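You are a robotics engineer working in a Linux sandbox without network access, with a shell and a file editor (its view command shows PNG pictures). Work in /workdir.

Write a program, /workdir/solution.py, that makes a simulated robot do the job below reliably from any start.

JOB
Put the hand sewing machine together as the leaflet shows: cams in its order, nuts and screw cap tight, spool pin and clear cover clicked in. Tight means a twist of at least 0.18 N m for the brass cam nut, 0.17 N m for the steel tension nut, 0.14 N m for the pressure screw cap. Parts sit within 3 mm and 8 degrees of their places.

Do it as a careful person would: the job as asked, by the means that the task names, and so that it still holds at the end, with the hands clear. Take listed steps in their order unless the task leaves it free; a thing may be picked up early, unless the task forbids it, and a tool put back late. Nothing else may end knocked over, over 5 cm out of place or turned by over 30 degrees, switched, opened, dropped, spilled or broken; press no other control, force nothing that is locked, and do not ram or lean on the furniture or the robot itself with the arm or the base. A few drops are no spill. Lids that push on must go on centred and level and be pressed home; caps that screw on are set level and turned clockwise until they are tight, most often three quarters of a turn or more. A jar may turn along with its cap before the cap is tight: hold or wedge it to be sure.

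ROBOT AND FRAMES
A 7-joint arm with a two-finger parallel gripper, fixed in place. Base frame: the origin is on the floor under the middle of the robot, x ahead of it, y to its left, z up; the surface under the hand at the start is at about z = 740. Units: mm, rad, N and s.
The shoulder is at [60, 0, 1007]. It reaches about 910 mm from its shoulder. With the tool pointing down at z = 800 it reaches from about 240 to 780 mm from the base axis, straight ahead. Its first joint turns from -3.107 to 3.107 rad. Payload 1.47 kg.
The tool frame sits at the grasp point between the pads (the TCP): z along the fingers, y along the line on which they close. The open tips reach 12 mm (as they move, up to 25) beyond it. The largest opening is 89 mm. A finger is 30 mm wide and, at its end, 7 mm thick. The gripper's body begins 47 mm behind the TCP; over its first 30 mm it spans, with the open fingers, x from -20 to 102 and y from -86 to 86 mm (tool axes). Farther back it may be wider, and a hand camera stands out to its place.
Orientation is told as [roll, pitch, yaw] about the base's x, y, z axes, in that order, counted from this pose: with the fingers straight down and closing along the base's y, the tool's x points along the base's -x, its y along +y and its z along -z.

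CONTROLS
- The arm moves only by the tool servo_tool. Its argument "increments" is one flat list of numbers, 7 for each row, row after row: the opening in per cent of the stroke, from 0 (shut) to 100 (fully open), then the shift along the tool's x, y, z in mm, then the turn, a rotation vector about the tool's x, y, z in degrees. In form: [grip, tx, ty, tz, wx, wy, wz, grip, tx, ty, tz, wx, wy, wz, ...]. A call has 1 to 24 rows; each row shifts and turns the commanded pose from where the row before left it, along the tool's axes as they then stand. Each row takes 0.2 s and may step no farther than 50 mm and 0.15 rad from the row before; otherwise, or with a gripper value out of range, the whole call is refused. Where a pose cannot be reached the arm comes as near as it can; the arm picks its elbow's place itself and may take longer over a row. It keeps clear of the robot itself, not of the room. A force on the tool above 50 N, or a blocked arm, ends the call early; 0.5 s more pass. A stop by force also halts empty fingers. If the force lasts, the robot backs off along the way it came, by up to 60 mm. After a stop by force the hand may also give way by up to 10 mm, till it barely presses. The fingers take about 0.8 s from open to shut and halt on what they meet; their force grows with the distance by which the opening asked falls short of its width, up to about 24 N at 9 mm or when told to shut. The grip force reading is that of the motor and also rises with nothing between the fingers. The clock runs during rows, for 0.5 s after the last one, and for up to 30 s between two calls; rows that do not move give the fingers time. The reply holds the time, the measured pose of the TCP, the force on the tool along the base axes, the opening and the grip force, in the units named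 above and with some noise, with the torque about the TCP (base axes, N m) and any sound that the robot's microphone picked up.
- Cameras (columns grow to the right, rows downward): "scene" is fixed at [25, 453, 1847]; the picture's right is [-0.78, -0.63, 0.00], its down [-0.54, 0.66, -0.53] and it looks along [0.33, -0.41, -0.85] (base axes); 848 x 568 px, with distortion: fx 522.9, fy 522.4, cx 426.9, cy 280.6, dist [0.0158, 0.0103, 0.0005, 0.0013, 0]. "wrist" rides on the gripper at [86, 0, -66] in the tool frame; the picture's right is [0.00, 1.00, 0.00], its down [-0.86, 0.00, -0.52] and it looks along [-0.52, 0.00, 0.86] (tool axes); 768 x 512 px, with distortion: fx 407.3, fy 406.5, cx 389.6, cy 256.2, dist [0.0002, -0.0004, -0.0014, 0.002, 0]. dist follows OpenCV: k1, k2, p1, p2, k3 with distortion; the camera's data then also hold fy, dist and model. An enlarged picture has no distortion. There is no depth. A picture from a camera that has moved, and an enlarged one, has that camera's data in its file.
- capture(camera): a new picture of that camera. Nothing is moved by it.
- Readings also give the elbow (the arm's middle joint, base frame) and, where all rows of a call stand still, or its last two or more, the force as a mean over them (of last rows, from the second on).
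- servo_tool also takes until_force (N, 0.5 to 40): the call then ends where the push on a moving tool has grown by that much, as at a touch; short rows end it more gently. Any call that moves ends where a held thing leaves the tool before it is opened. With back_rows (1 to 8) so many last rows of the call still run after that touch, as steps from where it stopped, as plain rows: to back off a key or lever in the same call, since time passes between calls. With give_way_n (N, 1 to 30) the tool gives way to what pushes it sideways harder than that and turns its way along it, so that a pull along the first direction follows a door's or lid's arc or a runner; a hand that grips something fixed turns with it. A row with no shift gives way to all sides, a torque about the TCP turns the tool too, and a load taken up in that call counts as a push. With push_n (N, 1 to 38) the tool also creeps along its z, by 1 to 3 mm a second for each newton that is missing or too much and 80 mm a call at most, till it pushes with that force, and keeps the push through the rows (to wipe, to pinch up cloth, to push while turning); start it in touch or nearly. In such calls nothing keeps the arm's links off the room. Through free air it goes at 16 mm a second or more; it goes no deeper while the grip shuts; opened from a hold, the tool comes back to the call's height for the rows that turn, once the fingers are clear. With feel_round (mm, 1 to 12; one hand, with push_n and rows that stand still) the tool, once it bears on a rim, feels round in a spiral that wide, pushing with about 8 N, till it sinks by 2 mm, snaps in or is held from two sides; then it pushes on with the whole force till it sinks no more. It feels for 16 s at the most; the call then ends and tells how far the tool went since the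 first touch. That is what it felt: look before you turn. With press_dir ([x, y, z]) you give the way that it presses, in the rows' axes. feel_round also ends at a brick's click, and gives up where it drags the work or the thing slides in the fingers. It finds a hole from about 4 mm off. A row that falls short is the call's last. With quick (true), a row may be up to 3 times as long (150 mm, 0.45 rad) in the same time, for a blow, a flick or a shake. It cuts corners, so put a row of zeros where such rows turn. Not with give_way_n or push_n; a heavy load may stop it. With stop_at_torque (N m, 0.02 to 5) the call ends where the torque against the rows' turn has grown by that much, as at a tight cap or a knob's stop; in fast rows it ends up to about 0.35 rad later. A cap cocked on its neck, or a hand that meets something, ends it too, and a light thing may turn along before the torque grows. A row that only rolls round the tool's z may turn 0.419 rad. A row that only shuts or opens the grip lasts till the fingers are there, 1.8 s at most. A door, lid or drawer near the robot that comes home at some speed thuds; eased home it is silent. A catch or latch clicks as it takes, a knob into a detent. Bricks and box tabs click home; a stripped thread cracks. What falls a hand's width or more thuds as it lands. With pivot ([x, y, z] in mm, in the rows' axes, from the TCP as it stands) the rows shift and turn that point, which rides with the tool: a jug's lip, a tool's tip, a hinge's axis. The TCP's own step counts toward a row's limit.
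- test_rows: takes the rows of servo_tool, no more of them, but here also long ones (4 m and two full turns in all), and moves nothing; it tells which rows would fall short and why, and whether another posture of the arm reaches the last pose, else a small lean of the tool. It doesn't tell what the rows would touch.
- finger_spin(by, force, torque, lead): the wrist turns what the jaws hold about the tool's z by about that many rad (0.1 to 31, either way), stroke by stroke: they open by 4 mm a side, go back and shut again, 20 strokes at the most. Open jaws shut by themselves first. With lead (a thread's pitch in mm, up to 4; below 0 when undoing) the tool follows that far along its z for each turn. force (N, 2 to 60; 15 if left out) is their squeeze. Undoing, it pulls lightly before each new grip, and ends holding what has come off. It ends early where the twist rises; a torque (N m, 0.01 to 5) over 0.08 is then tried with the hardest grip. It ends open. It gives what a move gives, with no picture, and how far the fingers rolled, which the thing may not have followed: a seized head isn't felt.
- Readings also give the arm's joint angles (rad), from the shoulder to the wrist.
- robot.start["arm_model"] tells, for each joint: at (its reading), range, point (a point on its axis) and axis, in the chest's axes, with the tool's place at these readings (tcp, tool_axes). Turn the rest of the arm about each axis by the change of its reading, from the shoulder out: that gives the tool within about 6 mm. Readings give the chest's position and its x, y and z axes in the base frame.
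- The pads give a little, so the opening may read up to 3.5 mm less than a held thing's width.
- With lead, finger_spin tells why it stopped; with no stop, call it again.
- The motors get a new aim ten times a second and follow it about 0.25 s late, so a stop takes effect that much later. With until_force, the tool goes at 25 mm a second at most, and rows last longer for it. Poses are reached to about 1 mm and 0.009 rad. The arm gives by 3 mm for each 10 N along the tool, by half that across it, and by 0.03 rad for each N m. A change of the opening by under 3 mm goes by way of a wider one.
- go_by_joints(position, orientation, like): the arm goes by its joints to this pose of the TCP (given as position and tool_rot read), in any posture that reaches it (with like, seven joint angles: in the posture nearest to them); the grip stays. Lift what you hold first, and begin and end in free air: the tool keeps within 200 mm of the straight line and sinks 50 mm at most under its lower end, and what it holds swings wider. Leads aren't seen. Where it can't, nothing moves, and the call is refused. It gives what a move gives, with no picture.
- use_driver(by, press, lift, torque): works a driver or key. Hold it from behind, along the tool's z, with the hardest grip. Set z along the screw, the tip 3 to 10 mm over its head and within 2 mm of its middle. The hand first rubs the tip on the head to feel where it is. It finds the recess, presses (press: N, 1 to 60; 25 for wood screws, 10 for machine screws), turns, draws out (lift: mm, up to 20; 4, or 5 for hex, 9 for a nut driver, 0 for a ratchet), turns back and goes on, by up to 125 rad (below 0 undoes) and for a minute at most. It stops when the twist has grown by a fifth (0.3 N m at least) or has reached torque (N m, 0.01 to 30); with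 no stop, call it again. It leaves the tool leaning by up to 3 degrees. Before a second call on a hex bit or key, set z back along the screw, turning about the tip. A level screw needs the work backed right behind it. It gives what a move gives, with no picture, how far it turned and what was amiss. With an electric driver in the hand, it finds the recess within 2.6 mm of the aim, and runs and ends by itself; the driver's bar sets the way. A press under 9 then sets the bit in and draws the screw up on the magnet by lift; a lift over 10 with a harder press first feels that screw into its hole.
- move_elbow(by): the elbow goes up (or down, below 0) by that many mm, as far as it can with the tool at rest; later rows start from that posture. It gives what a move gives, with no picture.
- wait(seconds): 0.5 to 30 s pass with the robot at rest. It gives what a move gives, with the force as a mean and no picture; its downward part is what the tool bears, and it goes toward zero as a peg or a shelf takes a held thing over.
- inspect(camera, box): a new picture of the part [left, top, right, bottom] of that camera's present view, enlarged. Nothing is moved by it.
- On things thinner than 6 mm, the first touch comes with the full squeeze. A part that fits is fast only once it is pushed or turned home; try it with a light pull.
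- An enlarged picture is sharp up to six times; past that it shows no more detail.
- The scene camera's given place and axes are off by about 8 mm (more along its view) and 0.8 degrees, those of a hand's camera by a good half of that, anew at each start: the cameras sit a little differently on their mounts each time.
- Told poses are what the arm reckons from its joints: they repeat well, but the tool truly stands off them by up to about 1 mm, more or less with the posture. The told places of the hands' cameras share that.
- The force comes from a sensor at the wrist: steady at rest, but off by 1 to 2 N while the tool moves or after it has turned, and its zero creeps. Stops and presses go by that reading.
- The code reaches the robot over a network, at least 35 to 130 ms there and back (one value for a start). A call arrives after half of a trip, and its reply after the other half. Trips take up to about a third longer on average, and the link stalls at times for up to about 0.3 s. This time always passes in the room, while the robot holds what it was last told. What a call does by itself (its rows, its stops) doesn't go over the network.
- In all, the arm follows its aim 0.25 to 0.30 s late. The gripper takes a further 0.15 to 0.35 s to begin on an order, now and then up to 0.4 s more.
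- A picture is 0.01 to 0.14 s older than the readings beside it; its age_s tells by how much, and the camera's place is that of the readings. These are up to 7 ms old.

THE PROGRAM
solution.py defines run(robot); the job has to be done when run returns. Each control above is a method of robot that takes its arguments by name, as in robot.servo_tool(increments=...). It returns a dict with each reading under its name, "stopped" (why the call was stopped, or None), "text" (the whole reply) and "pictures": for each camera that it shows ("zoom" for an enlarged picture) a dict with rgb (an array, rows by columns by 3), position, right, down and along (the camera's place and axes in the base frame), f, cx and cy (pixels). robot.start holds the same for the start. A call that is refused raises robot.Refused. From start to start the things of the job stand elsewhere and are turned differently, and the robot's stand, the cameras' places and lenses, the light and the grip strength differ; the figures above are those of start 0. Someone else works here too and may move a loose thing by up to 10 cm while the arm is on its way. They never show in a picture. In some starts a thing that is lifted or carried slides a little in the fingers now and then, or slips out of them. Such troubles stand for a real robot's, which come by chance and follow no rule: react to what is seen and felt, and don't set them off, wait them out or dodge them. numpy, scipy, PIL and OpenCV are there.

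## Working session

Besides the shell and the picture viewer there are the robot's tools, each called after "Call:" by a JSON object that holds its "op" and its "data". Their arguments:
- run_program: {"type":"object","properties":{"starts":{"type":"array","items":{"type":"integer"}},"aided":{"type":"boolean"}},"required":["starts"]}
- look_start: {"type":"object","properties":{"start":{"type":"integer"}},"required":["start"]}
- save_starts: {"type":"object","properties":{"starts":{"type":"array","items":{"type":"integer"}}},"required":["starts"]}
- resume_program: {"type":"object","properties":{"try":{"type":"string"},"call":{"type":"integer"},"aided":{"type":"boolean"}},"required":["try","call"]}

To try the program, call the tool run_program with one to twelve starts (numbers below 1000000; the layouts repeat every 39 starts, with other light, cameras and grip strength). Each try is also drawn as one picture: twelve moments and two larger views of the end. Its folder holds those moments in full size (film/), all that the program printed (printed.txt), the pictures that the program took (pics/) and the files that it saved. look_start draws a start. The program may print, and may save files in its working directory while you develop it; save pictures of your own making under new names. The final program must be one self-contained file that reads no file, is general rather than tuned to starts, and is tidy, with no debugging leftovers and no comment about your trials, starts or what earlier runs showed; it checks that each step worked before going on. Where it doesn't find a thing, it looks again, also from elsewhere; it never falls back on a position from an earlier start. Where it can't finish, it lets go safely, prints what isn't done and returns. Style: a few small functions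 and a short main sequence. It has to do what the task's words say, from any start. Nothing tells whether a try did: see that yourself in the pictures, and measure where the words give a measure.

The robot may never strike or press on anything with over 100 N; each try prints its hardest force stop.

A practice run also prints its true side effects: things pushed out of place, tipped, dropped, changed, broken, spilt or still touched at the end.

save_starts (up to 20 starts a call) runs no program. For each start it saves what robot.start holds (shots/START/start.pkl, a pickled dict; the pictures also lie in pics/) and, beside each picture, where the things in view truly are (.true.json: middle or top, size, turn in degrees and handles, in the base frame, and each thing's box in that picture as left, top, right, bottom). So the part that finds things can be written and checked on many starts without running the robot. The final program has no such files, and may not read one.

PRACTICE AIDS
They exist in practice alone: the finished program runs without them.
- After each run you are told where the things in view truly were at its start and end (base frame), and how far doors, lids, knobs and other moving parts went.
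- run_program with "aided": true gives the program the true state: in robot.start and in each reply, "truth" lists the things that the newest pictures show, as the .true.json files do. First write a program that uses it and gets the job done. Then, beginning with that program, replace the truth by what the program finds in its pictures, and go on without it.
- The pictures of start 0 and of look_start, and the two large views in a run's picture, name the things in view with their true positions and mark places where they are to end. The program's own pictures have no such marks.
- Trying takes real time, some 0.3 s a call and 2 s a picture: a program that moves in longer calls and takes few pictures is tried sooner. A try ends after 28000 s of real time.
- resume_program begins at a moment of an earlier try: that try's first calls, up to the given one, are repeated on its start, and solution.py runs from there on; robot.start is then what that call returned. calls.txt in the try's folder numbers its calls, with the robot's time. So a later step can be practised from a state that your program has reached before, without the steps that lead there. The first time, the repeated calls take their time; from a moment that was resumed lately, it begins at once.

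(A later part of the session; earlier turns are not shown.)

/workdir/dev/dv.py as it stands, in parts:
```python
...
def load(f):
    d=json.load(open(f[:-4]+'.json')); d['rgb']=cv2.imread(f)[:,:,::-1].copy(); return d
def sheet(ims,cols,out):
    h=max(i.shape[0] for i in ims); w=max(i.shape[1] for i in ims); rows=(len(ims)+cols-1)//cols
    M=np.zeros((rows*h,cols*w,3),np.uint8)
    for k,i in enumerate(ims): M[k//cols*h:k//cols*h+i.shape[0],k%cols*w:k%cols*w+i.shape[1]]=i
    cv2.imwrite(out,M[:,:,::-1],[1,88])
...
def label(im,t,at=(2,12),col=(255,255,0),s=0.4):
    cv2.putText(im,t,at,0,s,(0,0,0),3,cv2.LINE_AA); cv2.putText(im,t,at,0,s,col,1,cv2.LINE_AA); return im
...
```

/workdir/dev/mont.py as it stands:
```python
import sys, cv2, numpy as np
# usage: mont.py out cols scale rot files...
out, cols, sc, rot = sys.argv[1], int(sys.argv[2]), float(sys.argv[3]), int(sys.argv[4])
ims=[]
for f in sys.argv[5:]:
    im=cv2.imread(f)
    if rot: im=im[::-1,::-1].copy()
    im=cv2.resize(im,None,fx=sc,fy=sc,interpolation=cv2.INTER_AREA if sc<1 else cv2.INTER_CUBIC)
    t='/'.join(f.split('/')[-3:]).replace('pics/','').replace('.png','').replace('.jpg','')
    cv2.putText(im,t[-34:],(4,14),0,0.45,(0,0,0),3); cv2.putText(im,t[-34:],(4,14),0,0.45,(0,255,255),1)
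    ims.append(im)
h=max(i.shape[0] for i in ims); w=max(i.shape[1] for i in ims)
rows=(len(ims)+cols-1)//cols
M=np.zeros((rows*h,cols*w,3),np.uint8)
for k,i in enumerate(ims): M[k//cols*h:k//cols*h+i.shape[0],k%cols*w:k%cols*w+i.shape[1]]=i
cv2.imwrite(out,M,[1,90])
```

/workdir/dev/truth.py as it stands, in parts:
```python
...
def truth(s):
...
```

```bash
cd /workdir; cat src/b_machine.py; cat dev/dv.py; cat dev/col1.py; cat dev/t8.py; cat dev/truth.py
```

```text
# ---------------------------------------------------------------- the machine
# Its frame: origin on the table under the middle of the bed, x towards the hand wheel, y to the back.

BED = 60.5
PITCH = 13.177
MARKS = grid((np.arange(24) - 11.5) * PITCH, [-66.03, 66.03], BED).reshape(-1, 3)  # the gold diamonds on the bed


def goldness(colours):
    return np.nan_to_num(np.minimum(colours[..., 0], colours[..., 1]) - colours[..., 2])


def peaks(score, floor, spacing):
    """Rows and columns of the local maxima above `floor`, best first."""
    tops = (score >= cv2.dilate(score, np.ones((spacing, spacing), np.uint8))) & (score > floor)
    rows, columns = np.nonzero(tops)
    order = np.argsort(-score[rows, columns])
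    return rows[order], columns[order]


def find_marks(view):
    """The machine's frame as one picture shows it, and how many of the diamonds agree."""
    points = grid(np.arange(0, 860), np.arange(-500, 760), TABLE + BED)
    colours = view.sample(points)
    gold = cv2.GaussianBlur(goldness(colours), (0, 0), 1.8)
    xx, yy, xy = (cv2.Sobel(gold, -1, *order) / 4 for order in ((2, 0), (0, 2), (1, 1)))
    blobs = points[peaks(-(xx + yy) / 2 - np.hypot((xx - yy) / 2, xy), 0.5, 7)][:400, :2]
    grey = np.nan_to_num(colours.mean(-1), nan=255).astype(np.uint8)
    dark = cv2.medianBlur(grey[::2, ::2], 25).T < 0.7 * np.median(view.rgb)
    best = (0, 0.0, np.zeros(2))
    for yaw in np.radians(np.arange(0, 180)):
        votes = (blobs[:, None] - (MARKS @ turn(yaw).T)[:, :2]).reshape(-1, 2)
        count = np.histogram2d(*votes.T, dark.shape, [[0, 860], [-500, 760]])[0]
        count = cv2.blur(count, (3, 3)) * dark
        if count.max() > best[0]:
            best = (count.max(), yaw, np.array(np.unravel_index(count.argmax(), count.shape)) * 2 + [1, -499])
    _, yaw, middle = best
    yaw += np.pi * (np.sin(azimuth(middle) - yaw) < 0)
    frames = [Frame(np.r_[middle, TABLE] + turn(yaw) @ [k * PITCH, 0, 0], turn(yaw)) for k in range(-4, 5)]
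    counts = [len(measure_marks(view, frame)[0]) for frame in frames]
    return frames[int(np.argmax(counts))], max(counts)


def measure_marks(view, machine):
    """Those diamonds that show near their expected places, and their exact pixels."""
    patch = grid(np.linspace(-PITCH / 2, PITCH / 2, 27), np.linspace(-5, 5, 21), 0)
    marks, pixels = [], []
    for mark in MARKS:
        middle = mark
        for _ in range(3):
            gold = goldness(view.sample(machine.out(middle + patch)))
            gold -= (gold[:, :4].mean(1) + gold[:, -4:].mean(1))[:, None] / 2
            weight = np.maximum(gold - gold.max() / 3, 0)[..., None] + 1e-9
            middle = middle + (weight * patch).sum((0, 1)) / weight.sum()
        spread = np.sqrt((weight * patch ** 2).sum((0, 1)) / weight.sum())[:2]
        if gold.max() > 14 and np.linalg.norm(middle - mark) < 3.5 and 0.6 < spread.min() < spread.max() < 2.2:
            marks.append(mark)
            pixels.append(view.pixel(machine.out(middle)))
    return np.array(marks).reshape(-1, 3), np.array(pixels).reshape(-1, 2)


def calibrate(views, machine):
    """How the camera sits on its mount, and the machine's exact frame, from the diamonds in several views."""
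    def unpack(x):
        return x[:6], Frame(x[6:9], turn(x[9]))

    def misses(x):
        fix, frame = unpack(x)
        errors = [(view.correct(fix).pixel(frame.out(marks)) - pixels).ravel() for view, marks, pixels in seen]
        return np.concatenate(errors + [x[:3] / 4, x[3:6] / 0.01, [(x[8] - TABLE) * 2]])

    x = np.r_[np.zeros(6), machine.origin, machine.yaw]
    seen = [(view, *measure_marks(view, find_marks(view)[0])) for view in views]
    for scale in (2.0, 0.3):
        x = least_squares(misses, x, loss='cauchy', f_scale=scale, x_scale=[1] * 3 + [0.003] * 3 + [1] * 3 + [0.005]).x
        fix, machine = unpack(x)
        seen = [(view, *measure_marks(view.correct(fix), machine)) for view in views]
    return fix, machine, [len(marks) for _, marks, _ in seen], np.median(np.abs(misses(x)))
import sys,pickle,time,glob,json,os
sys.path.insert(0,'/workdir/dev')
import numpy as np, cv2
np.set_printoptions(suppress=True,precision=2,linewidth=170)
def load(f):
    d=json.load(open(f[:-4]+'.json')); d['rgb']=cv2.imread(f)[:,:,::-1].copy(); return d
def sheet(ims,cols,out):
    h=max(i.shape[0] for i in ims); w=max(i.shape[1] for i in ims); rows=(len(ims)+cols-1)//cols
    M=np.zeros((rows*h,cols*w,3),np.uint8)
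    for k,i in enumerate(ims): M[k//cols*h:k//cols*h+i.shape[0],k%cols*w:k%cols*w+i.shape[1]]=i
    cv2.imwrite(out,M[:,:,::-1],[1,88])
def u8(x): return np.ascontiguousarray(np.clip(np.nan_to_num(x),0,255).astype(np.uint8))
def label(im,t,at=(2,12),col=(255,255,0),s=0.4):
    cv2.putText(im,t,at,0,s,(0,0,0),3,cv2.LINE_AA); cv2.putText(im,t,at,0,s,col,1,cv2.LINE_AA); return im
def dots(im,q,col=(0,255,0),r=10):
    for p in np.reshape(q,(-1,2)): cv2.circle(im,(int(p[0]*16),int(p[1]*16)),r,col,-1,cv2.LINE_AA,4)
    return im
def source(*names): return ''.join(open(f).read() for f in sorted(glob.glob('/workdir/src/*.py')) if not names or os.path.basename(f)[0] in names)
def views(d,fix=np.zeros(6),G=None):
    m=json.load(open(d+'/truth.json'))['meta']; fs=sorted(glob.glob(d+'/pics/*_wrist.png'))[1:]
    return [G['View'](load(f),fix,G['Frame'](np.array(k[0]),np.array(k[1]))) for f,k in zip(fs,m)]

import json, time
np.set_printoptions(suppress=True, precision=2)
class Rec:
    def __init__(s,r): s.r=r; s.start=r.start; s.truth={}; s.note(r.start)
    def note(s,r):
        for t in r.get('truth',[]):
            k=t['name']
            if k=='tension disc' and k in s.truth and np.hypot(*(np.array(s.truth[k]['centre'][:2])-t['centre'][:2]))>5: k+=' 2'
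            s.truth[k]=t
        return r
    def __getattr__(s,n): return lambda **k: s.note(getattr(s.r,n)(**k))
def run(robot):
    t0=time.time(); rec=Rec(robot); arm=Arm(rec); meta=[]
    def log(tag):
        meta.append([arm.tool.origin.tolist(),arm.tool.axes.tolist(),arm.reply['joint angles'],arm.reply['elbow'],arm.reply['time_s'],arm.reply['stopped'],(arm.tool.origin-arm.point).round(1).tolist()])
    arm.move([*arm.point[:2],max(arm.point[2],TRAVEL+50)])
    side=float(np.clip(azimuth(arm.point),0,0.7))
    M,n=find_marks(arm.look_from(np.r_[SHOULDER[:2],1340]+turn(side)@[400,0,0],side,-0.6)); log('o')
    h=M.yaw+np.pi/2
    M,n=find_marks(arm.look_from(M.out(0,0,480),h,-0.65)); log('top')
    for u,v,dh,lean in [(-100,0,1.2,-0.55),(-370,-20,None,-0.45),(-150,-100,None,-0.1),(-200,180,None,-0.55),(120,180,None,-0.55),(80,0,-1.2,-0.55),(150,-100,None,-0.1),(420,-40,None,-0.4)]:
        eye=M.out(u,v,490); arm.look_from(eye,azimuth(eye) if dh is None else h+dh,lean); log('sur')
    V=arm.look_from(M.out(452,20,520),h,-0.9); log('leaf'); arm.look([139,10,639,343])
    json.dump(dict(truth=rec.truth,meta=meta),open('truth.json','w')); print(len(rec.truth),n,int(t0%10000),int(time.time()%10000))
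from dv import *
exec(source('a','b'))
def fingers(x):
    return np.concatenate([np.concatenate([line([14.3+x[0]*.67,s*47.5,11+x[0]*.74],[14.3+x[0]*.67,s*50,11+x[0]*.74],5),line([8,s*(44.4+x[1])+x[3],10.5],[-8,s*(44.4+x[1])+x[3],10.5]),line([14.5,s*(51.4+x[2])+x[4],7],[14.5,s*(51.4+x[2])+x[4],-5])]) for s in(-1,1)])
X=[]
for d in sorted(glob.glob('runs/015_start*')):
    V=views(d,G=globals()); fix,M,n,e=calibrate(V[:8],find_marks(V[1])[0])
    res=[]
    for v in V:
        m,p=measure_marks(v.correct(fix),M); 
        res.append(np.median(p-v.pixel(M.out(m)),0) if len(m)>8 else [0,0])
    x=np.zeros(5)
    for reach in (2.5,1.5,.7):
        T=[v.trace(v.tool.out(fingers(x)),reach) for v in V]
        s=least_squares(lambda x:np.concatenate([misfit(v,v.tool.out(fingers(x)),t) for v,t in zip(V,T)]),x,loss='cauchy',f_scale=reach/5); x=s.x
    X.append(x); print(d[-7:],fix[:3],(fix[3:]*1000).round(1),M.origin,round(np.degrees(M.yaw),2),round(e,2),np.abs(res).max().round(1),x,np.median(np.abs(s.fun)).round(2),V[0].grain.round(1))
print(np.mean(X,0),np.median(X,0),np.std(X,0))
import json,glob,pickle,numpy as np
def truth(s):
    out={}
    for f in sorted(glob.glob(f'/workdir/shots/{s%39}/pics/*.true.json')):
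        d=json.load(open(f)); 
        for t in (d if isinstance(d,list) else d.get('things',d)):
            k=t['name']
            if k=='tension disc' and k in out and np.hypot(*(np.array(out[k]['centre'][:2])-t['centre'][:2]))>5: k+=' 2'
            out.setdefault(k,t)
    return out
```

```bash
cd /workdir; cat dev/lib1.py; echo ------; cat dev/exp3.py; echo -----; cat dev/vis0.py; echo ----; cat dev/m0.py; cat dev/m1.py
```

```text
import numpy as np, cv2
from scipy.spatial.transform import Rotation as Rot
np.set_printoptions(suppress=True, precision=2)
def rz(a):
    return Rot.from_euler('z', a).as_matrix()

def orient(heading, lean=0.0):
    return rz(heading) @ Rot.from_euler('y', lean).as_matrix() @ np.diag([1.0, -1.0, -1.0])

class Arm:
    def __init__(self, robot):
        self.robot = robot
        self.take(robot.start)
        self.grip = 0.0 if self.last['grip_force'] > 10 else min(self.last['gripper_width'] / 0.888, 100.0)
        self.h = np.arctan2(self.pos[1], self.pos[0] - 60) - self.last['joint angles'][6]
        self.sync()
    def sync(self):
        self.p, self.R = self.pos.copy(), self.rot.copy()
        h = np.arctan2(self.R[0, 1], -self.R[1, 1])
        self.h = h + 2 * np.pi * np.round((self.h - h) / (2 * np.pi))
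        self.lean = float(np.arcsin(-self.R[2, 0]))
    def take(self, r):
        self.last = r
        self.pos = np.array(r['position'], float)
        self.rot = Rot.from_euler('xyz', r['tool_rot']).as_matrix() @ np.diag([-1.0, 1.0, -1.0])
        return r
    def move(self, p=None, h=None, lean=None, grip=None, step=45.0, hold=0, **kw):
        p = self.p if p is None else np.array(p, float)
        h = self.h if h is None else h; lean = self.lean if lean is None else lean
        if grip is not None: self.grip = grip
        n = max(1, int(np.ceil(max(np.linalg.norm(p - self.p) / step, np.hypot(h - self.h, lean - self.lean) / 0.135))))
        rows = []; q, S = self.p, self.R
        for t in np.arange(1, n + 1) / n:
            q2 = self.p + t * (p - self.p); S2 = orient(self.h + t * (h - self.h), self.lean + t * (lean - self.lean))
            rows.append([self.grip, *(S.T @ (q2 - q)), *np.degrees(Rot.from_matrix(S.T @ S2).as_rotvec())])
            q, S = q2, S2
        rows += [[self.grip, 0, 0, 0, 0, 0, 0]] * hold
        for i in range(0, len(rows), 24):
            r = self.take(self.robot.servo_tool(increments=[float(x) for row in rows[i:i+24] for x in row], **kw))
            if r['stopped']: break
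        if r['stopped'] and "row's line" in r['stopped'] and 'give_way_n' not in kw:
            d = (p - self.p) / np.linalg.norm(p - self.p); self.p = self.p + d * ((self.pos - self.p) @ d); self.R = S
        elif r['stopped'] or np.linalg.norm(self.pos - p) > 4 or 'push_n' in kw or 'give_way_n' in kw:
            self.sync()
        else:
            self.p, self.R, self.h, self.lean = p, S, h, lean
        return r
    def settle(self, p, tol=0.3, tries=4):
        for i in range(tries):
            e = p - self.pos; w = Rot.from_matrix(self.rot.T @ orient(self.h, self.lean)).as_rotvec()
            if np.linalg.norm(e[:2]) < tol and abs(e[2]) < 1: break
            k = 1.0 if i == 0 else 0.7
            w = w * (np.abs(w) > 0.004)
            self.take(self.robot.servo_tool(increments=[self.grip, *map(float, self.R.T @ e * k), *map(float, np.degrees(w * k))] + [self.grip, 0, 0, 0, 0, 0, 0]))
        self.p = np.array(p, float)
        return i
------
import time, collections
class Timed:
    def __init__(s,r): s.r=r; s.start=r.start; s.T=collections.defaultdict(lambda:[0,0.,0.]); s.t=0; s.truth={}
    def __getattr__(s,n):
        def f(**k):
            t=time.time(); r=getattr(s.r,n)(**k); key=n+('_c' if len(k)>1 and n=='servo_tool' else '')
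            e=s.T[key]; e[0]+=1; e[1]+=time.time()-t
            if 'time_s' in r: e[2]+=r['time_s']-s.t; s.t=r['time_s']
            for th in r.get('truth',[]): s.truth[th['name']]=th
            return r
        return f
def roll(a,ang,per,**kw):
    n=int(np.ceil(abs(ang)/per)); r=a.take(a.robot.servo_tool(increments=[a.grip,0,0,0,0,0,float(np.degrees(ang/n))]*n,**kw))
    a.h-=ang
    if r['stopped']: a.h=np.arctan2(a.pos[1],a.pos[0]-60)-r['joint angles'][6]; a.sync()
    else: a.R=orient(a.h,0)
    return r
def screw(a,w):
    tot=0
    for i in range(12):
        j=a.last['joint angles'][6]
        r=roll(a,2.6-j,0.3,stop_at_torque=0.06); tot+=r['joint angles'][6]-j; brief(a,f'  roll {tot:.2f}')
        if r['stopped']: break
        a.move(grip=pct(w+6)); roll(a,-5.2,0.41); a.move(a.p-[0,0,0.8*(i>0)]); a.move(grip=0)
    for i in range(14):
        j=a.last['joint angles'][6]
        r=roll(a,0.04,0.04); tot+=r['joint angles'][6]-j; print(f'   {tot:.3f}',r['wrist_torque'][2],r.get('heard',''),end=';')
        if abs(r['wrist_torque'][2])>0.4: break
    print()
def at(a,name,xy):
    t=a.robot.truth.get(name)
    return xy if t is None or np.hypot(*(np.array(t['centre'][:2])-xy))<3 else t['centre'][:2]
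def run(robot):
    a = Arm(Timed(robot)); t0=time.time()
    a.settle=lambda p,tol=0.3: Arm.settle(a,p,0.6,2)
    print('pin'); pick(a,(583,-481.8),749,8,50,-0.75,-0.3,tall=25)
    a.robot.capture(camera='wrist')
    over(a,W(53.3,0,207),0,-0.3,24); lower(a,-1,3); a.robot.inspect(camera='wrist',box=[234,130,534,450]); feel(a,20); release(a)
    print('felt'); pick(a,(455.2,-397.7),756,33,-2,0)
    over(a,W(53.3,0,225),1.571,0,78); lower(a,-1,6,4); release(a)
    print('spool'); pick(a,(273.2,-445.8),740,30,30,-1.57,tall=20)
    over(a,W(53.3,0,230),1.571,0,73); lower(a,-1,6,4); release(a)
    print('cap'); pick(a,(485,378),740,24.5,10,0.7,tall=5)
    over(a,W(-68.7,0,225),0,0,17); lower(a,-1,3); feel(a)
    for i in range(4):
        r=a.take(a.robot.finger_spin(by=25,force=20,torque=0.25,lead=1)); brief(a,' spin')
        if r['stopped']: break
    a.h=np.arctan2(a.pos[1],a.pos[0]-60)-r['joint angles'][6]; a.sync(); print(r['joint angles'])
    a.move(grip=0,hold=1); brief(a,' shut'); tot=0
    for i in range(25):
        j=a.last['joint angles'][6]
        r=roll(a,0.05,0.05); tot+=r['joint angles'][6]-j; print(f'   {tot:.3f}',r['wrist_torque'][2],r['gripper_width'],'crack' in r['text'],end=';')
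    print(); release(a)
    a.move([a.p[0],a.p[1],1150]); a.robot.inspect(camera='scene', box=[310,160,550,350])
    print({k:np.round(v,1).tolist() for k,v in a.robot.T.items()},time.time()-t0)
-----
import numpy as np, cv2, json, glob
from scipy.spatial.transform import Rotation as Rot
from scipy.optimize import least_squares
def load(f):
    d=json.load(open(f[:-4]+'.json')); d['rgb']=cv2.imread(f)[:,:,::-1].copy(); return d
class Cam:
    def __init__(s,d,fix=np.zeros(6)):
        s.d=d; s.rgb=d['rgb']
        A=np.array([d['right'],d['down'],d['along']],float).T
        u,_,vt=np.linalg.svd(A); s.R0=u@vt; s.p0=np.array(d['position'],float)
        s.f=np.array([d['f'],d.get('fy',d['f'])]); s.c=np.array([d['cx'],d['cy']]); s.dist=np.array(d.get('dist',[0]*5),float)
        s.set(fix)
    def set(s,fix):
        s.p=s.p0+s.R0@fix[:3]; s.R=s.R0@Rot.from_rotvec(fix[3:6]).as_matrix(); s.k=1+(fix[6] if len(fix)>6 else 0); return s
    def px(s,P):
        Q=(np.asarray(P,float)-s.p)@s.R; x=Q[...,0]/Q[...,2]; y=Q[...,1]/Q[...,2]
        k1,k2,p1,p2,k3=s.dist; r=x*x+y*y; g=1+k1*r+k2*r*r
        return np.stack([x*g+2*p1*x*y+p2*(r+2*x*x), y*g+p1*(r+2*y*y)+2*p2*x*y],-1)*s.f*s.k+s.c
    def ray(s,uv):
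        uv=np.asarray(uv,float); K=np.array([[s.f[0]*s.k,0,s.c[0]],[0,s.f[1]*s.k,s.c[1]],[0,0,1]])
        n=cv2.undistortPoints(uv.reshape(-1,1,2),K,s.dist).reshape(uv.shape)
        return np.concatenate([n,np.ones(uv.shape[:-1]+(1,))],-1)@s.R.T
    def on(s,uv,z):
        d=s.ray(uv); return s.p+d*((z-s.p[2])/d[...,2])[...,None]
    def warp(s,P):
        m=s.px(P).astype(np.float32); return cv2.remap(s.rgb,m[...,0],m[...,1],cv2.INTER_CUBIC)
def diamonds(c,z=788):
    im=c.rgb.astype(np.float32); y=np.minimum(im[...,0],im[...,1])-im[...,2]
    y=cv2.GaussianBlur(y,(0,0),0.7)
    sc=c.f[0]/np.abs(c.p[2]-z); k=int(9*sc)|1
    y=cv2.morphologyEx(y,cv2.MORPH_TOPHAT,cv2.getStructuringElement(cv2.MORPH_ELLIPSE,(k,k)))
    n,lab,st,ce=cv2.connectedComponentsWithStats((y>28).astype(np.uint8))
    out=[]
    for i in range(1,n):
        x0,y0,w,h,a=st[i]
        if not(5*sc*sc<a<45*sc*sc) or max(w,h)>9*sc or x0<2 or y0<2 or x0+w>y.shape[1]-2 or y0+h>y.shape[0]-2: continue
        m=(lab[y0:y0+h,x0:x0+w]==i)*(y[y0:y0+h,x0:x0+w]-20); yy,xx=np.mgrid[y0:y0+h,x0:x0+w]
        out.append([(m*xx).sum()/m.sum(),(m*yy).sum()/m.sum()])
    return np.array(out).reshape(-1,2)
def tri(obs):
    A=np.zeros((3,3)); b=np.zeros(3)
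    for c,uv in obs:
        d=c.ray(np.array(uv,float)); d/=np.linalg.norm(d); M=np.eye(3)-np.outer(d,d); A+=M; b+=M@c.p
    return np.linalg.solve(A,b)
def edge_fit(cams,outline,x,reaches=(3,1.5,0.8,0.5),minc=4,verbose=False):
    """outline(x,cam)->list of (N,3) polylines"""
    from scipy.ndimage import map_coordinates
    x=np.array(x,float)
    for c in cams:
        if not hasattr(c,'sm'): c.sm=cv2.GaussianBlur(np.sqrt(c.rgb.astype(np.float32))*16,(0,0),1.0)
    for reach in reaches:
        obs=[]
        for c in cams:
            L=outline(x,c); P=np.concatenate(L); uv=c.px(P)
            t=np.concatenate([np.gradient(c.px(l),axis=0) for l in L]); n=t[:,::-1]*[1,-1]; n/=np.linalg.norm(n,axis=1)[:,None]+1e-9
            sc=c.f[0]/np.linalg.norm(P.mean(0)-c.p); s=np.arange(-int(reach*sc)-2,int(reach*sc)+2.1,0.5)
            g=(uv[:,None]+n[:,None]*s[None,:,None]).astype(np.float32)
            pr=cv2.remap(c.sm,g[...,0],g[...,1],cv2.INTER_CUBIC)
            G=np.linalg.norm(pr[:,2:]-pr[:,:-2],axis=2); s=s[1:-1]
            j=(G*np.exp(-0.5*(s/(reach*sc))**2))[:,1:-1].argmax(1)+1; i=np.arange(len(j))
            a,b,d=G[i,j-1],G[i,j],G[i,j+1]; off=s[j]+0.5*np.clip(0.5*(a-d)/np.minimum(a-2*b+d,-1e-6),-1,1)
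            ok=(b>minc)&(uv[:,0]>5)&(uv[:,1]>5)&(uv[:,0]<c.rgb.shape[1]-5)&(uv[:,1]<c.rgb.shape[0]-5)
            obs.append((c,uv+n*off[:,None],n,ok/sc))
        def res(x): return np.concatenate([((c.px(np.concatenate(outline(x,c)))-q)*n).sum(1)*w for c,q,n,w in obs])
        s=least_squares(res,x,loss='cauchy',f_scale=max(0.12,reach/6)); x=s.x
    r=s.fun[s.fun!=0]
    return x,np.median(np.abs(r)),len(r)
def draw(c,L,col=(0,255,0),im=None,z=1):
    im=cv2.resize(c.rgb,None,fx=z,fy=z,interpolation=cv2.INTER_CUBIC) if im is None else im
    for l in L:
        for q in (c.px(l)+0.5)*z-0.5: cv2.circle(im,(int(q[0]*16),int(q[1]*16)),12,col,-1,cv2.LINE_AA,4)
    return im
def crop(im,q,s):
    return cv2.getRectSubPix(im,(s,s),(float(q[0]),float(q[1])))
def sheet(ims,cols,out):
    h=max(i.shape[0] for i in ims); w=max(i.shape[1] for i in ims); rows=(len(ims)+cols-1)//cols
    M=np.zeros((rows*h,cols*w,3),np.uint8)
    for k,i in enumerate(ims): M[k//cols*h:k//cols*h+i.shape[0],k%cols*w:k%cols*w+i.shape[1]]=i
    cv2.imwrite(out,M[:,:,::-1],[1,90])
----
import sys; sys.path.insert(0,'dev')
from vis0 import *
np.set_printoptions(suppress=True,precision=2)
FIX=np.array([2.838,-3.472,-0.8,0.001,0.0092,0.001])
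O=np.array([485.636,-66.155,740]); A=Rot.from_euler('z',-1.5706).as_matrix()
W=lambda q: O+np.asarray(q,float)@A.T
M=lambda p: (np.asarray(p)-O)@A
Z={int(f[-12:-9]):Cam(load(f),FIX) for f in sorted(glob.glob('runs/005_start0/pics/*_zoom.png'))[:-1]}
def circ(u,v,z,r,n=60,a0=0,a1=2*np.pi):
    t=np.linspace(a0,a1,n); return W(np.stack([u+r*np.cos(t),v+r*np.sin(t),z+0*t],1))
def seg(a,b,n=15): return W(np.linspace(a,b,n))
def sq(u,v,z,h,e=0.85):
    return [seg([u-h*e,v+s*h,z],[u+h*e,v+s*h,z]) for s in(-1,1)]+[seg([u+s*h,v-h*e,z],[u+s*h,v+h*e,z]) for s in(-1,1)]
def sil(c,u,v,z0,z1,r,n=15):
    d=M(c.p)[:2]-[u,v]; D=np.linalg.norm(d); a=np.arctan2(d[1],d[0]); b=np.arccos(min(1,r/D))
    return [seg([u+r*np.cos(a+s*b),v+r*np.sin(a+s*b),z0],[u+r*np.cos(a+s*b),v+r*np.sin(a+s*b),z1],n) for s in(-1,1)]
if __name__=='__main__':
    for n,o in dict(stud=[(44,315,303),(40,318,338)],tens=[(44,632,312),(40,627,415)],hole=[(47,237,305),(42,238,312)],shaft=[(47,588,327),(42,578,468)],tip=[(72,492,258),(74,352,182)],base=[(72,327,258),(74,355,332)],
       tb=[(44,592,298),(40,592,303)], deck=[(47,543,303),(42,543,298)]).items():
        print(n,M(tri([(Z[k],(x,y)) for k,x,y in o])))
    print(M(Z[61].on(np.array([(163,1193-1029),(308,1193-1029),(304,1307-1029),(169,1307-1029)])/0.6,800.3)))
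from m0 import *
ims=[]
def go(name,ks,outl,x0,ctr,size=240,z=1,**kw):
    cs=[Z[k] for k in ks]; x,r,n=edge_fit(cs,outl,x0,**kw); print(name,x,round(r,2),n)
    for c in cs[:4]:
        im=draw(c,outl(x,c),z=z); ims.append(cv2.resize(crop(im,(c.px(W(ctr))+.5)*z-.5,size),(240,240)))
go('boss2',[33,37,42,47,52,56],lambda x,c:[circ(x[0],x[1],x[2],x[3]),circ(x[0],x[1],x[2],x[4],30)],[53.2,0,225,19,3.5],[53,0,225],reaches=(2,1,.6,.5),minc=2)
go('boss1',[30,40,44,49,54],lambda x,c:[circ(*x)],[-8.7,0,223,16],[-8.7,0,225],minc=2)
go('deck',[33,37,42,47,52,56],lambda x,c:[circ(*x)],[120.3,0,221,35],[120,0,225],size=400,minc=2)
go('stud',[30,35,40,44,49,54],lambda x,c:[circ(x[0],x[1],x[2],x[3],20)]+sil(c,x[0],x[1],225,233,x[4]),[-68.8,0.3,235.6,3.2,4],[-68.8,0,232],size=240,z=2,reaches=(1,.6,.4))
go('tens',[40,44,49,54],lambda x,c:[circ(x[0],x[1],x[2],x[3],20)]+sil(c,x[0],x[1],248,259,x[4]),[-8.8,0.3,261.8,2.4,3],[-8.8,0,250],size=240,z=1.5,reaches=(1,.6,.4))
go('shaft',[42,47,52,56],lambda x,c:[circ(x[0],x[1],x[2],x[3],20)]+sil(c,x[0],x[1],266,274,x[4]),[120,0.2,276.3,2.4,3],[120,0,266],size=240,z=1.5,reaches=(1,.6,.4))
go('sq',[42,47,52,56],lambda x,c:sq(*x),[120,0.2,261,5.3],[120,0,266],size=240,z=1.5,reaches=(1.5,1,.6,.4))
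go('recess',[61,64,66,44],lambda x,c:sq(*x),[-132.7,-3.8,60.3,25.3],[-132.7,-3.8,60],size=360,reaches=(1.5,1,.6,.4))
go('well',[61,64,66,44],lambda x,c:[circ(*x)],[-132.7,-3.8,57,17.5],[-132.7,-3.8,60],size=360,reaches=(2,1,.6,.4))
def pin(x,c):
    v,z,r,dv,dz=x; d=M(c.p)[1:]-[v,z]; D=np.linalg.norm(d); a=np.arctan2(d[1],d[0]); b=np.arccos(r/D)
    return [seg([200,v+r*np.cos(a+s*b),z+r*np.sin(a+s*b)],[242,v+dv+r*np.cos(a+s*b),z+dz+r*np.sin(a+s*b)],30) for s in (-1,1)]
go('pin',[72,74,77],pin,[-58,143,4,0,0],[222,-58,143],size=300,reaches=(2,1,.6,.4))
sheet(ims,8,'v/a.jpg')
```

```bash
cd /workdir; cat dev/exp2.py; ls v | head -80; ls runs/015_start13 runs/015_start13/pics; python -c "
import json
d=json.load(open('runs/015_start13/truth.json'))
for k,t in d['truth'].items(): print(k,t)
"
```

```text
import time, collections
class Timed:
    def __init__(s,r): s.r=r; s.start=r.start; s.T=collections.defaultdict(lambda:[0,0.,0.]); s.t=0; s.truth={}
    def __getattr__(s,n):
        def f(**k):
            t=time.time(); r=getattr(s.r,n)(**k); key=n+('_c' if len(k)>1 and n=='servo_tool' else '')
            e=s.T[key]; e[0]+=1; e[1]+=time.time()-t
            if 'time_s' in r: e[2]+=r['time_s']-s.t; s.t=r['time_s']
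            for th in r.get('truth',[]): s.truth[th['name']]=th
            return r
        return f
def roll(a,ang,per,**kw):
    n=int(np.ceil(abs(ang)/per)); r=a.take(a.robot.servo_tool(increments=[a.grip,0,0,0,0,0,float(np.degrees(ang/n))]*n,**kw))
    a.h-=ang
    if r['stopped']: a.h=np.arctan2(a.pos[1],a.pos[0]-60)-r['joint angles'][6]; a.sync()
    else: a.R=orient(a.h,0)
    return r
def screw(a,w):
    tot=0
    for i in range(12):
        j=a.last['joint angles'][6]
        r=roll(a,2.6-j,0.3,stop_at_torque=0.06); tot+=r['joint angles'][6]-j; brief(a,f'  roll {tot:.2f}')
        if r['stopped']: break
        a.move(grip=pct(w+6)); roll(a,-5.2,0.41); a.move(a.p-[0,0,0.8*(i>0)]); a.move(grip=0)
    for i in range(14):
        j=a.last['joint angles'][6]
        r=roll(a,0.04,0.04); tot+=r['joint angles'][6]-j; print(f'   {tot:.3f}',r['wrist_torque'][2],r.get('heard',''),end=';')
        if abs(r['wrist_torque'][2])>0.4: break
    print()
def at(a,name,xy):
    t=a.robot.truth.get(name)
    return xy if t is None or np.hypot(*(np.array(t['centre'][:2])-xy))<3 else t['centre'][:2]
def run(robot):
    a = Arm(Timed(robot)); t0=time.time()
    a.settle=lambda p,tol=0.3: Arm.settle(a,p,0.6,2)
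    print('cover'); pick(a,at(a,'clear cam cover',(455,-481.6)),749,54,38,-1.57,tall=25)
    over(a,W(120.3,0,224),-1.571,0,58); lower(a,5,5,5); lower(a,-2,3,1); feel(a,25); release(a)
    for k,xy in enumerate([(327,-398),(391,-398)]):
        print('disc'); pick(a,xy,756,28,-2,0)
        over(a,W(-8.7,0,225+4.5*k),-1.571,0,42-4.5*k); lower(a,-1,6,3); release(a)
    print('cup'); pick(a,at(a,'spring cup',(401,228)),749,23.5,3,1.57,tall=5)
    over(a,W(-8.7,0,234),1.571,0,33); lower(a,-1,6,3); release(a)
    print('snut'); pick(a,at(a,'steel tension nut',(535,-575)),740,24.5,3,-0.88)
    over(a,W(-8.7,0,250),1.571,0,17); lower(a,-1,3); feel(a); screw(a,24.5); release(a)
    print('cap'); pick(a,at(a,'pressure screw cap',(485,378)),740,24.5,10,0.7,tall=5)
    over(a,W(-68.7,0,225),1.571,0,17); lower(a,-1,3); feel(a); screw(a,24.5); release(a)
    print('pin'); pick(a,(583,-481.8),749,8,55,-1.571,tall=20)
    over(a,W(53.3,0,207),1.571,0,24); lower(a,-1,3); feel(a,20); release(a)
    print('felt'); pick(a,(455.2,-397.7),756,33,-2,0)
    over(a,W(53.3,0,225),1.571,0,70); lower(a,-1,6,4); release(a)
    print('spool'); pick(a,at(a,'teal thread spool',(273.2,-445.8)),740,30,30,-1.57,tall=20)
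    over(a,W(53.3,0,230),1.571,0,65); lower(a,-1,6,4); release(a)
    print('handle'); pick(a,(327,-482),761,22,-5,-1.571,tall=5)
    a.goal=W(223,-58,140.7)-orient(-1.571)@a.off
    a.move(a.goal+[0,-58,220]); a.move(a.goal+[0,-58,0]); a.settle(a.goal+[0,-58,0]); brief(a,' over')
    a.robot.inspect(camera='wrist',box=[234,250,534,450]); a.robot.capture(camera='wrist')
    a.move(a.goal+[0,3,0],step=3,until_force=8); brief(a,' slide'); release(a)
    a.move([a.p[0],a.p[1],1150]); a.robot.inspect(camera='scene', box=[310,160,550,350])
    print({k:np.round(v,1).tolist() for k,v in a.robot.T.items()},time.time()-t0)
a.jpg
a.png
b.jpg
m0.jpg
m12.jpg
m18.jpg
m24.jpg
m30.jpg
m36.jpg
m6.jpg
runs/015_start13:
calls.txt
film
film.png
pics
printed.txt
solution.py
truth.json

runs/015_start13/pics:
000_scene.json
000_scene.png
000_wrist.json
000_wrist.png
005_wrist.json
005_wrist.png
008_wrist.json
008_wrist.png
012_wrist.json
012_wrist.png
015_wrist.json
015_wrist.png
019_wrist.json
019_wrist.png
022_wrist.json
022_wrist.png
026_wrist.json
026_wrist.png
030_wrist.json
030_wrist.png
033_wrist.json
033_wrist.png
037_wrist.json
037_wrist.png
040_wrist.json
040_wrist.png
041_zoom.json
041_zoom.png
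bobbin case {'name': 'bobbin case', 'centre': [270.0, 343.0, 747.0], 'size': [34.0, 34.0, 15.0], 'yaw': 150.0, 'tilt': 0, 'foot_top_z': [740.0, 755.0]}
orange bobbin {'name': 'orange bobbin', 'centre': [629.0, 207.0, 746.0], 'size': [21.0, 20.0, 12.0], 'yaw': 123.0, 'tilt': 0, 'foot_top_z': [740.0, 751.0]}
bobbin cover plate {'name': 'bobbin cover plate', 'centre': [332.0, 445.0, 758.0], 'size': [50.0, 50.0, 18.0], 'yaw': 180.0, 'tilt': 0, 'foot_top_z': [749.0, 767.0]}
blue stitch cam {'name': 'blue stitch cam', 'centre': [457.0, 502.0, 744.0], 'size': [41.0, 41.0, 8.0], 'yaw': 46.0, 'tilt': 0, 'foot_top_z': [740.0, 748.0]}
yellow stitch cam {'name': 'yellow stitch cam', 'centre': [583.0, 432.0, 753.0], 'size': [41.0, 41.0, 8.0], 'yaw': -90.0, 'tilt': 0, 'foot_top_z': [749.0, 757.0]}
red stitch cam {'name': 'red stitch cam', 'centre': [280.0, 519.0, 744.0], 'size': [41.0, 41.0, 8.0], 'yaw': 144.0, 'tilt': 0, 'foot_top_z': [740.0, 748.0]}
white stitch cam {'name': 'white stitch cam', 'centre': [704.0, 214.0, 744.0], 'size': [41.0, 41.0, 8.0], 'yaw': 9.0, 'tilt': 0, 'foot_top_z': [740.0, 748.0]}
green stitch cam {'name': 'green stitch cam', 'centre': [427.0, 429.0, 753.0], 'size': [41.0, 41.0, 8.0], 'yaw': -127.0, 'tilt': 0, 'foot_top_z': [749.0, 757.0]}
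tension disc {'name': 'tension disc', 'centre': [327.0, -248.0, 758.0], 'size': [28.0, 27.0, 5.0], 'yaw': -90.0, 'tilt': 0, 'foot_top_z': [756.0, 761.0]}
tension disc 2 {'name': 'tension disc', 'centre': [391.0, -248.0, 758.0], 'size': [28.0, 27.0, 5.0], 'yaw': -90.0, 'tilt': 0, 'foot_top_z': [756.0, 761.0]}
spring cup {'name': 'spring cup', 'centre': [497.0, 401.0, 757.0], 'size': [24.0, 23.0, 16.0], 'yaw': 90.0, 'tilt': 0, 'foot_top_z': [749.0, 765.0]}
red spool felt {'name': 'red spool felt', 'centre': [455.0, -248.0, 758.0], 'size': [33.0, 31.0, 5.0], 'yaw': -90.0, 'tilt': 0, 'foot_top_z': [756.0, 761.0]}
teal thread spool {'name': 'teal thread spool', 'centre': [569.0, -440.0, 768.0], 'size': [30.0, 29.0, 56.0], 'yaw': -105.0, 'tilt': 0, 'foot_top_z': [740.0, 796.0]}
wooden crank handle {'name': 'wooden crank handle', 'centre': [327.0, -332.0, 761.0], 'size': [23.0, 22.0, 50.0], 'yaw': 24.0, 'tilt': 90, 'foot_top_z': [749.0, 772.0]}
brass cam nut {'name': 'brass cam nut', 'centre': [277.0, -278.0, 747.0], 'size': [28.0, 27.0, 13.0], 'yaw': -54.0, 'tilt': 0, 'foot_top_z': [740.0, 753.0]}
clear cam cover {'name': 'clear cam cover', 'centre': [455.0, -332.0, 779.0], 'size': [54.0, 53.0, 61.0], 'yaw': -90.0, 'tilt': 0, 'foot_top_z': [749.0, 810.0]}
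```

View /workdir/start0/pics/000_scene.png

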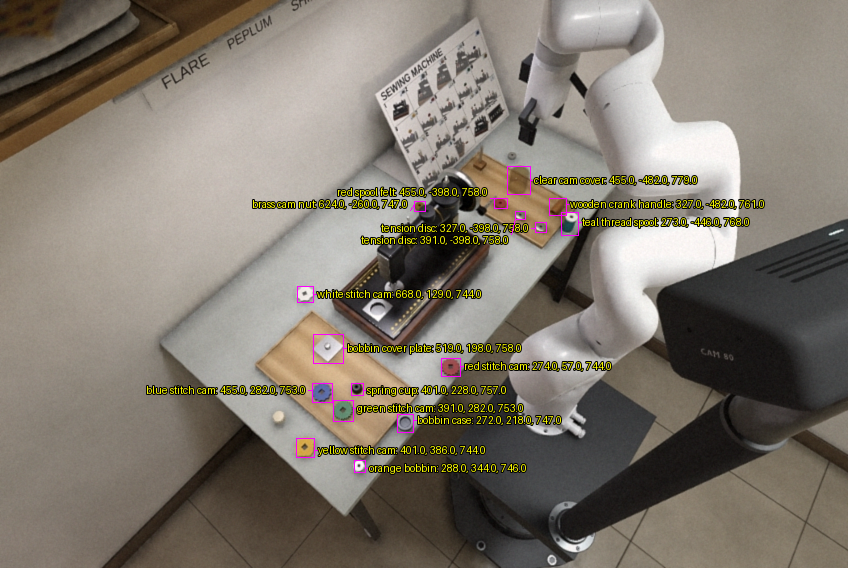

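```bash
cd /workdir; python dev/mont.py v/a.jpg 3 0.75 0 $(ls runs/015_start13/pics/*_wrist.png | tail -11) runs/015_start13/pics/041_zoom.png; cat dev/p1.py
```

```text
from m0 import *
import m0
def C(run,k): return Cam(load(f'runs/{run}_start0/pics/{k:03d}_zoom.png'),FIX)
def cc(x,y,z,r,n=50):
    t=np.linspace(0,2*np.pi,n); return np.stack([x+r*np.cos(t),y+r*np.sin(t),z+0*t],1)
def prof(name,run,ks,xy,z,r):
    cs=[C(run,k) for k in ks]
    x,e,n=edge_fit(cs,lambda x,c:[cc(*x)],[*xy,z,r],reaches=(2.5,1.5,.8,.5))
    print(name,x,round(e,2))
    c=cs[0]; t=np.linspace(0,2*np.pi,180); rr=np.arange(0,30,.1)
    P=np.stack([x[0]+rr[:,None]*np.cos(t),x[1]+rr[:,None]*np.sin(t),x[2]+0*t*rr[:,None]],-1)
    I=c.warp(P).astype(float); g=np.linalg.norm(I[2:]-I[:-2],axis=2).mean(1)
    pk=[i for i in range(2,len(g)-2) if g[i]==g[max(0,i-5):i+6].max() and g[i]>5]; print('    radii',[(round(float(rr[i+1]),1),int(g[i])) for i in pk])
    # side view, rectified on the vertical plane through the axis
    c=cs[1]; d=(c.p-x[:3]); d[2]=0; d/=np.linalg.norm(d); s=np.array([-d[1],d[0],0])
    a=np.arange(-30,30,.2); zz=np.arange(x[2]+25,x[2]-75,-.2)
    P=np.array([x[0],x[1],0])+a[None,:,None]*s+zz[:,None,None]*np.array([0,0,1.]); im=c.warp(P)
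    for k in range(0,500,25): im[k,:8]=(255,0,255)
    im[125,:25]=(255,0,0); cv2.putText(im,name,(30,14),0,.5,(255,0,255),1); ims.append(im)
    return cs,x
ims=[]
prof('disc','006',[7,10],(327,-398),761,13.3)
prof('felt','006',[12,15],(455,-398),761,16)
prof('spool','006',[22,25],(273,-446),796,14.5)
prof('cover','006',[17,20],(455,-482),803,26.5)
prof('pin','007',[69,71],(583,-482),829,2)
prof('snut','007',[74,77],(535,-575),753,11.5)
prof('bnut','007',[80,83],(624,-260),753,13)
prof('knob','007',[92,95],(519,198),767,5.5)
prof('cup','007',[102,105],(401,228),765,8)
prof('case','007',[112,114],(272,218),755,16.8)
prof('bobbin','007',[117,119],(288,344),751,10.2)
prof('cap','007',[127,129],(485,378),764,10.5)
def sqr(x,y,z,h,a):
    R=np.array([[np.cos(a),np.sin(a)],[-np.sin(a),np.cos(a)]]); L=[]
    for k in range(4):
        q=np.stack([np.full(15,h),np.linspace(-.85*h,.85*h,15)],1)@np.linalg.matrix_power(np.array([[0,1],[-1,0]]),k)@R
        L.append(np.c_[q+[x,y],np.full(15,z)])
    return L
for n,ks,p,a in [('white',[87,90],(668,129,748),-24),('green',[97,100],(391,282,757),-90),('red',[107,110],(274,57,748),40),('yellow',[122,124],(401,386,748),176)]:
    x,e,_=edge_fit([C('007',k) for k in ks],lambda x,c:sqr(*x),[*p,5.3,np.radians(a)],reaches=(2,1,.6,.4)); print(n,x,np.degrees(x[4]),e)
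x,e,_=edge_fit([C('007',k) for k in (92,95)],lambda x,c:sqr(*x),[519,198,753,25,0],reaches=(2,1,.6,.4)); print('plate',x,e)
sheet(ims,6,'v/a.jpg')
```

View /workdir/v/a.jpg

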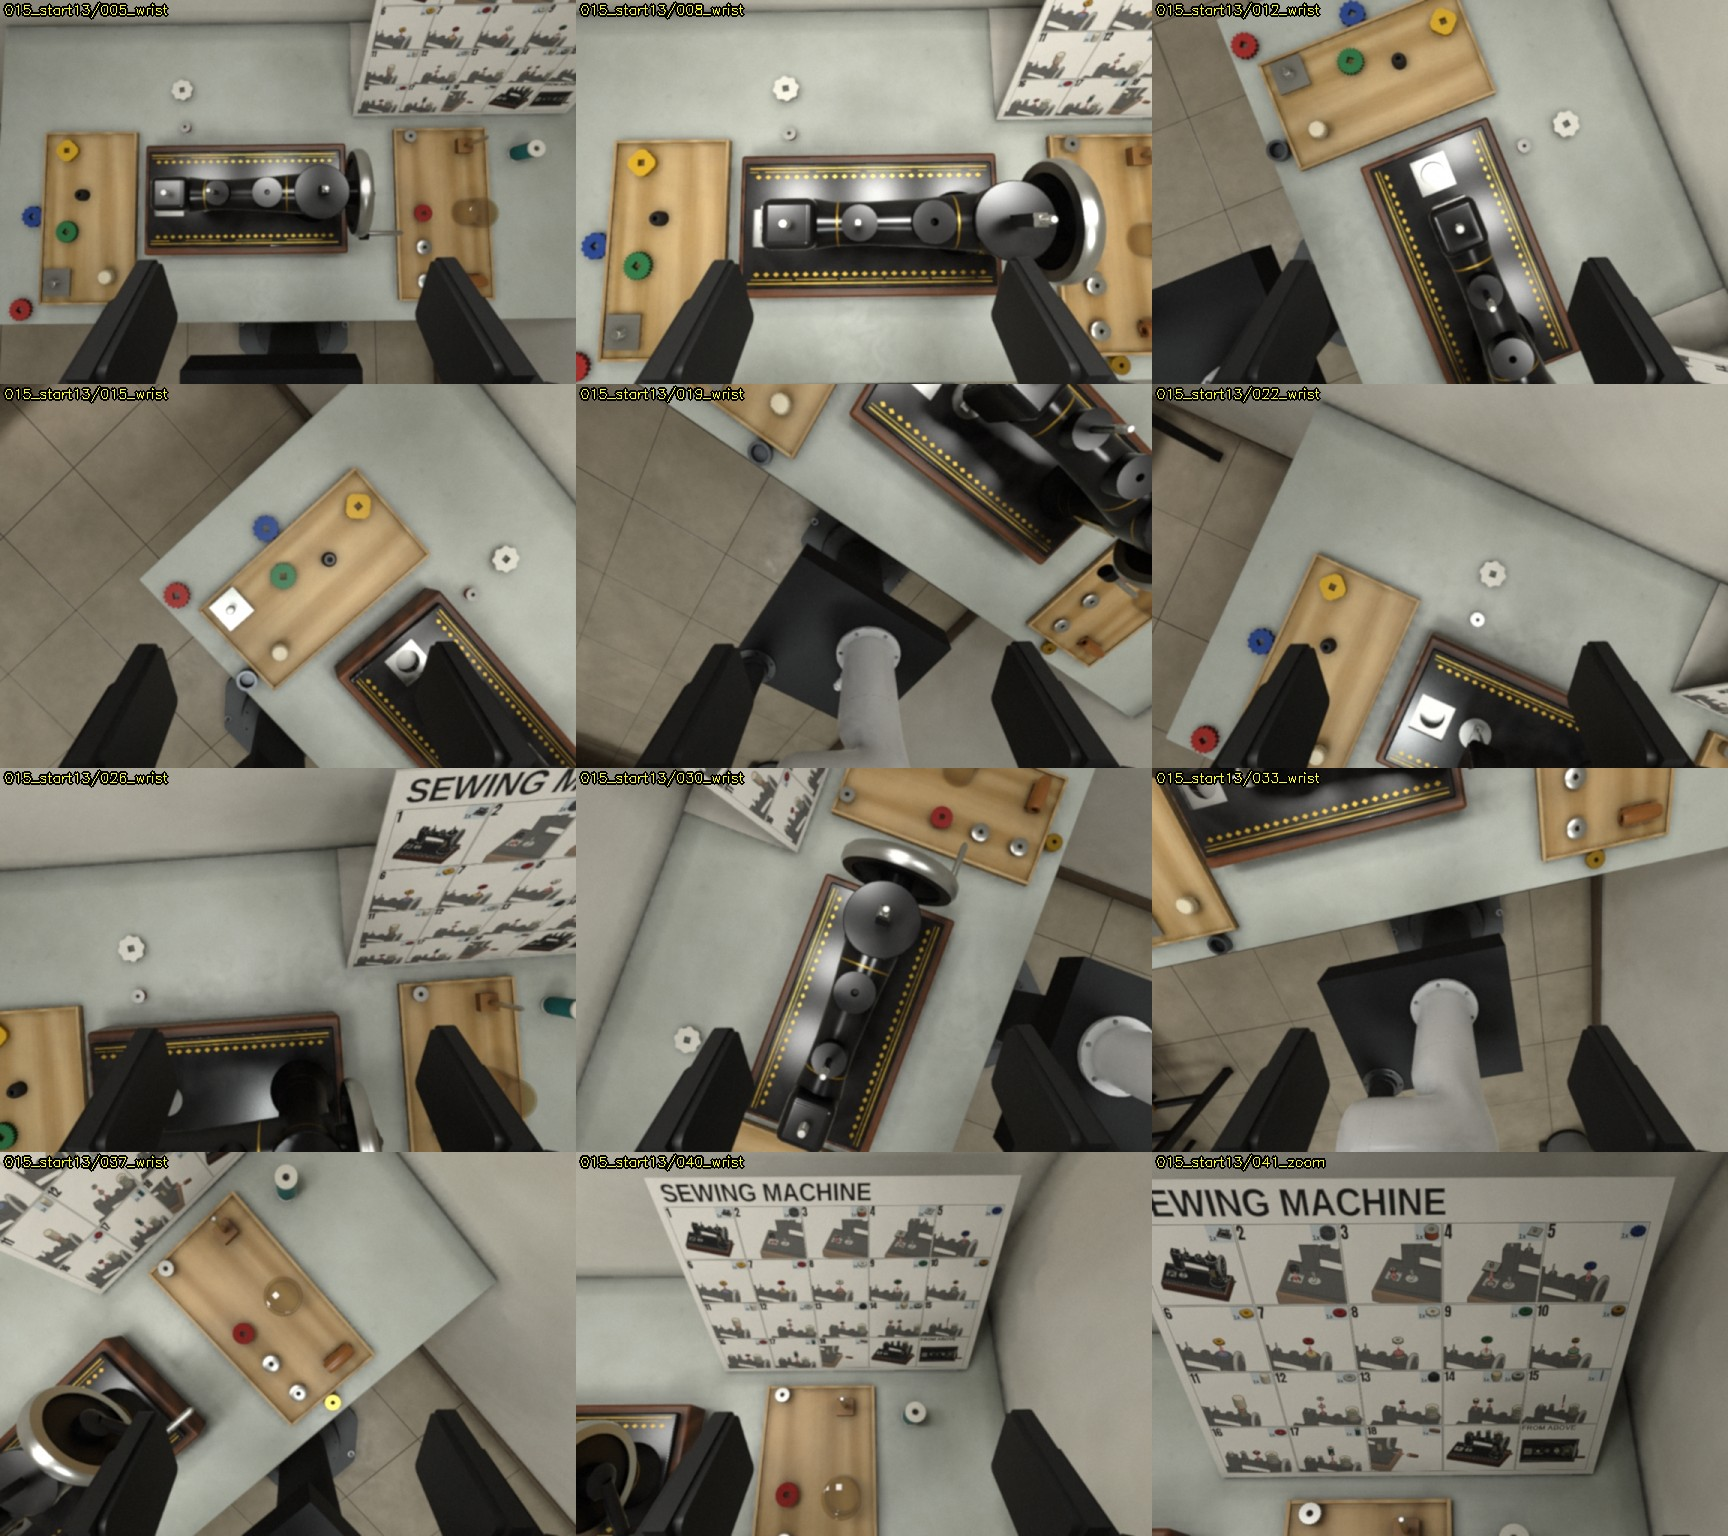

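```bash
cd /workdir; python - <<'E'
import sys; sys.path.insert(0,'dev')
from dv import *
ims=[]
for run,ks in (('006',[7,10,12,15,17,20,22,25]),('007',[69,71,74,77,80,83,92,95,102,105,112,114,117,119,127,129,87,90,107,110,122,124])):
    for k in ks:
        d=load(f'runs/{run}_start0/pics/{k:03d}_zoom.png'); im=d['rgb']; h,w=im.shape[:2]; s=min(h,w)
        im=cv2.resize(im[(h-s)//2:(h+s)//2,(w-s)//2:(w+s)//2],(250,250),interpolation=cv2.INTER_AREA); ims.append(label(im,f'{run}/{k} {w}x{h}'))
for k in (2,5):
    f=sorted(glob.glob('runs/006_start0/pics/*_zoom.png')); print([x[-12:-9] for x in f])
for f in sorted(glob.glob('runs/006_start0/pics/*_zoom.png'))[:2]:
    im=load(f)['rgb']; h,w=im.shape[:2]; s=min(h,w)
    ims.append(label(cv2.resize(im[(h-s)//2:(h+s)//2,(w-s)//2:(w+s)//2],(250,250),interpolation=cv2.INTER_AREA),f[-12:]))
sheet(ims,8,'v/a.jpg')
E
```

```text
['002', '005', '007', '010', '012', '015', '017', '020', '022', '025', '027', '030', '032', '035', '037', '040', '044', '047', '049', '052', '054', '057', '059', '062', '064', '067', '069', '072', '074', '077', '079', '082', '084', '087', '089', '092', '140']
['002', '005', '007', '010', '012', '015', '017', '020', '022', '025', '027', '030', '032', '035', '037', '040', '044', '047', '049', '052', '054', '057', '059', '062', '064', '067', '069', '072', '074', '077', '079', '082', '084', '087', '089', '092', '140']
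```

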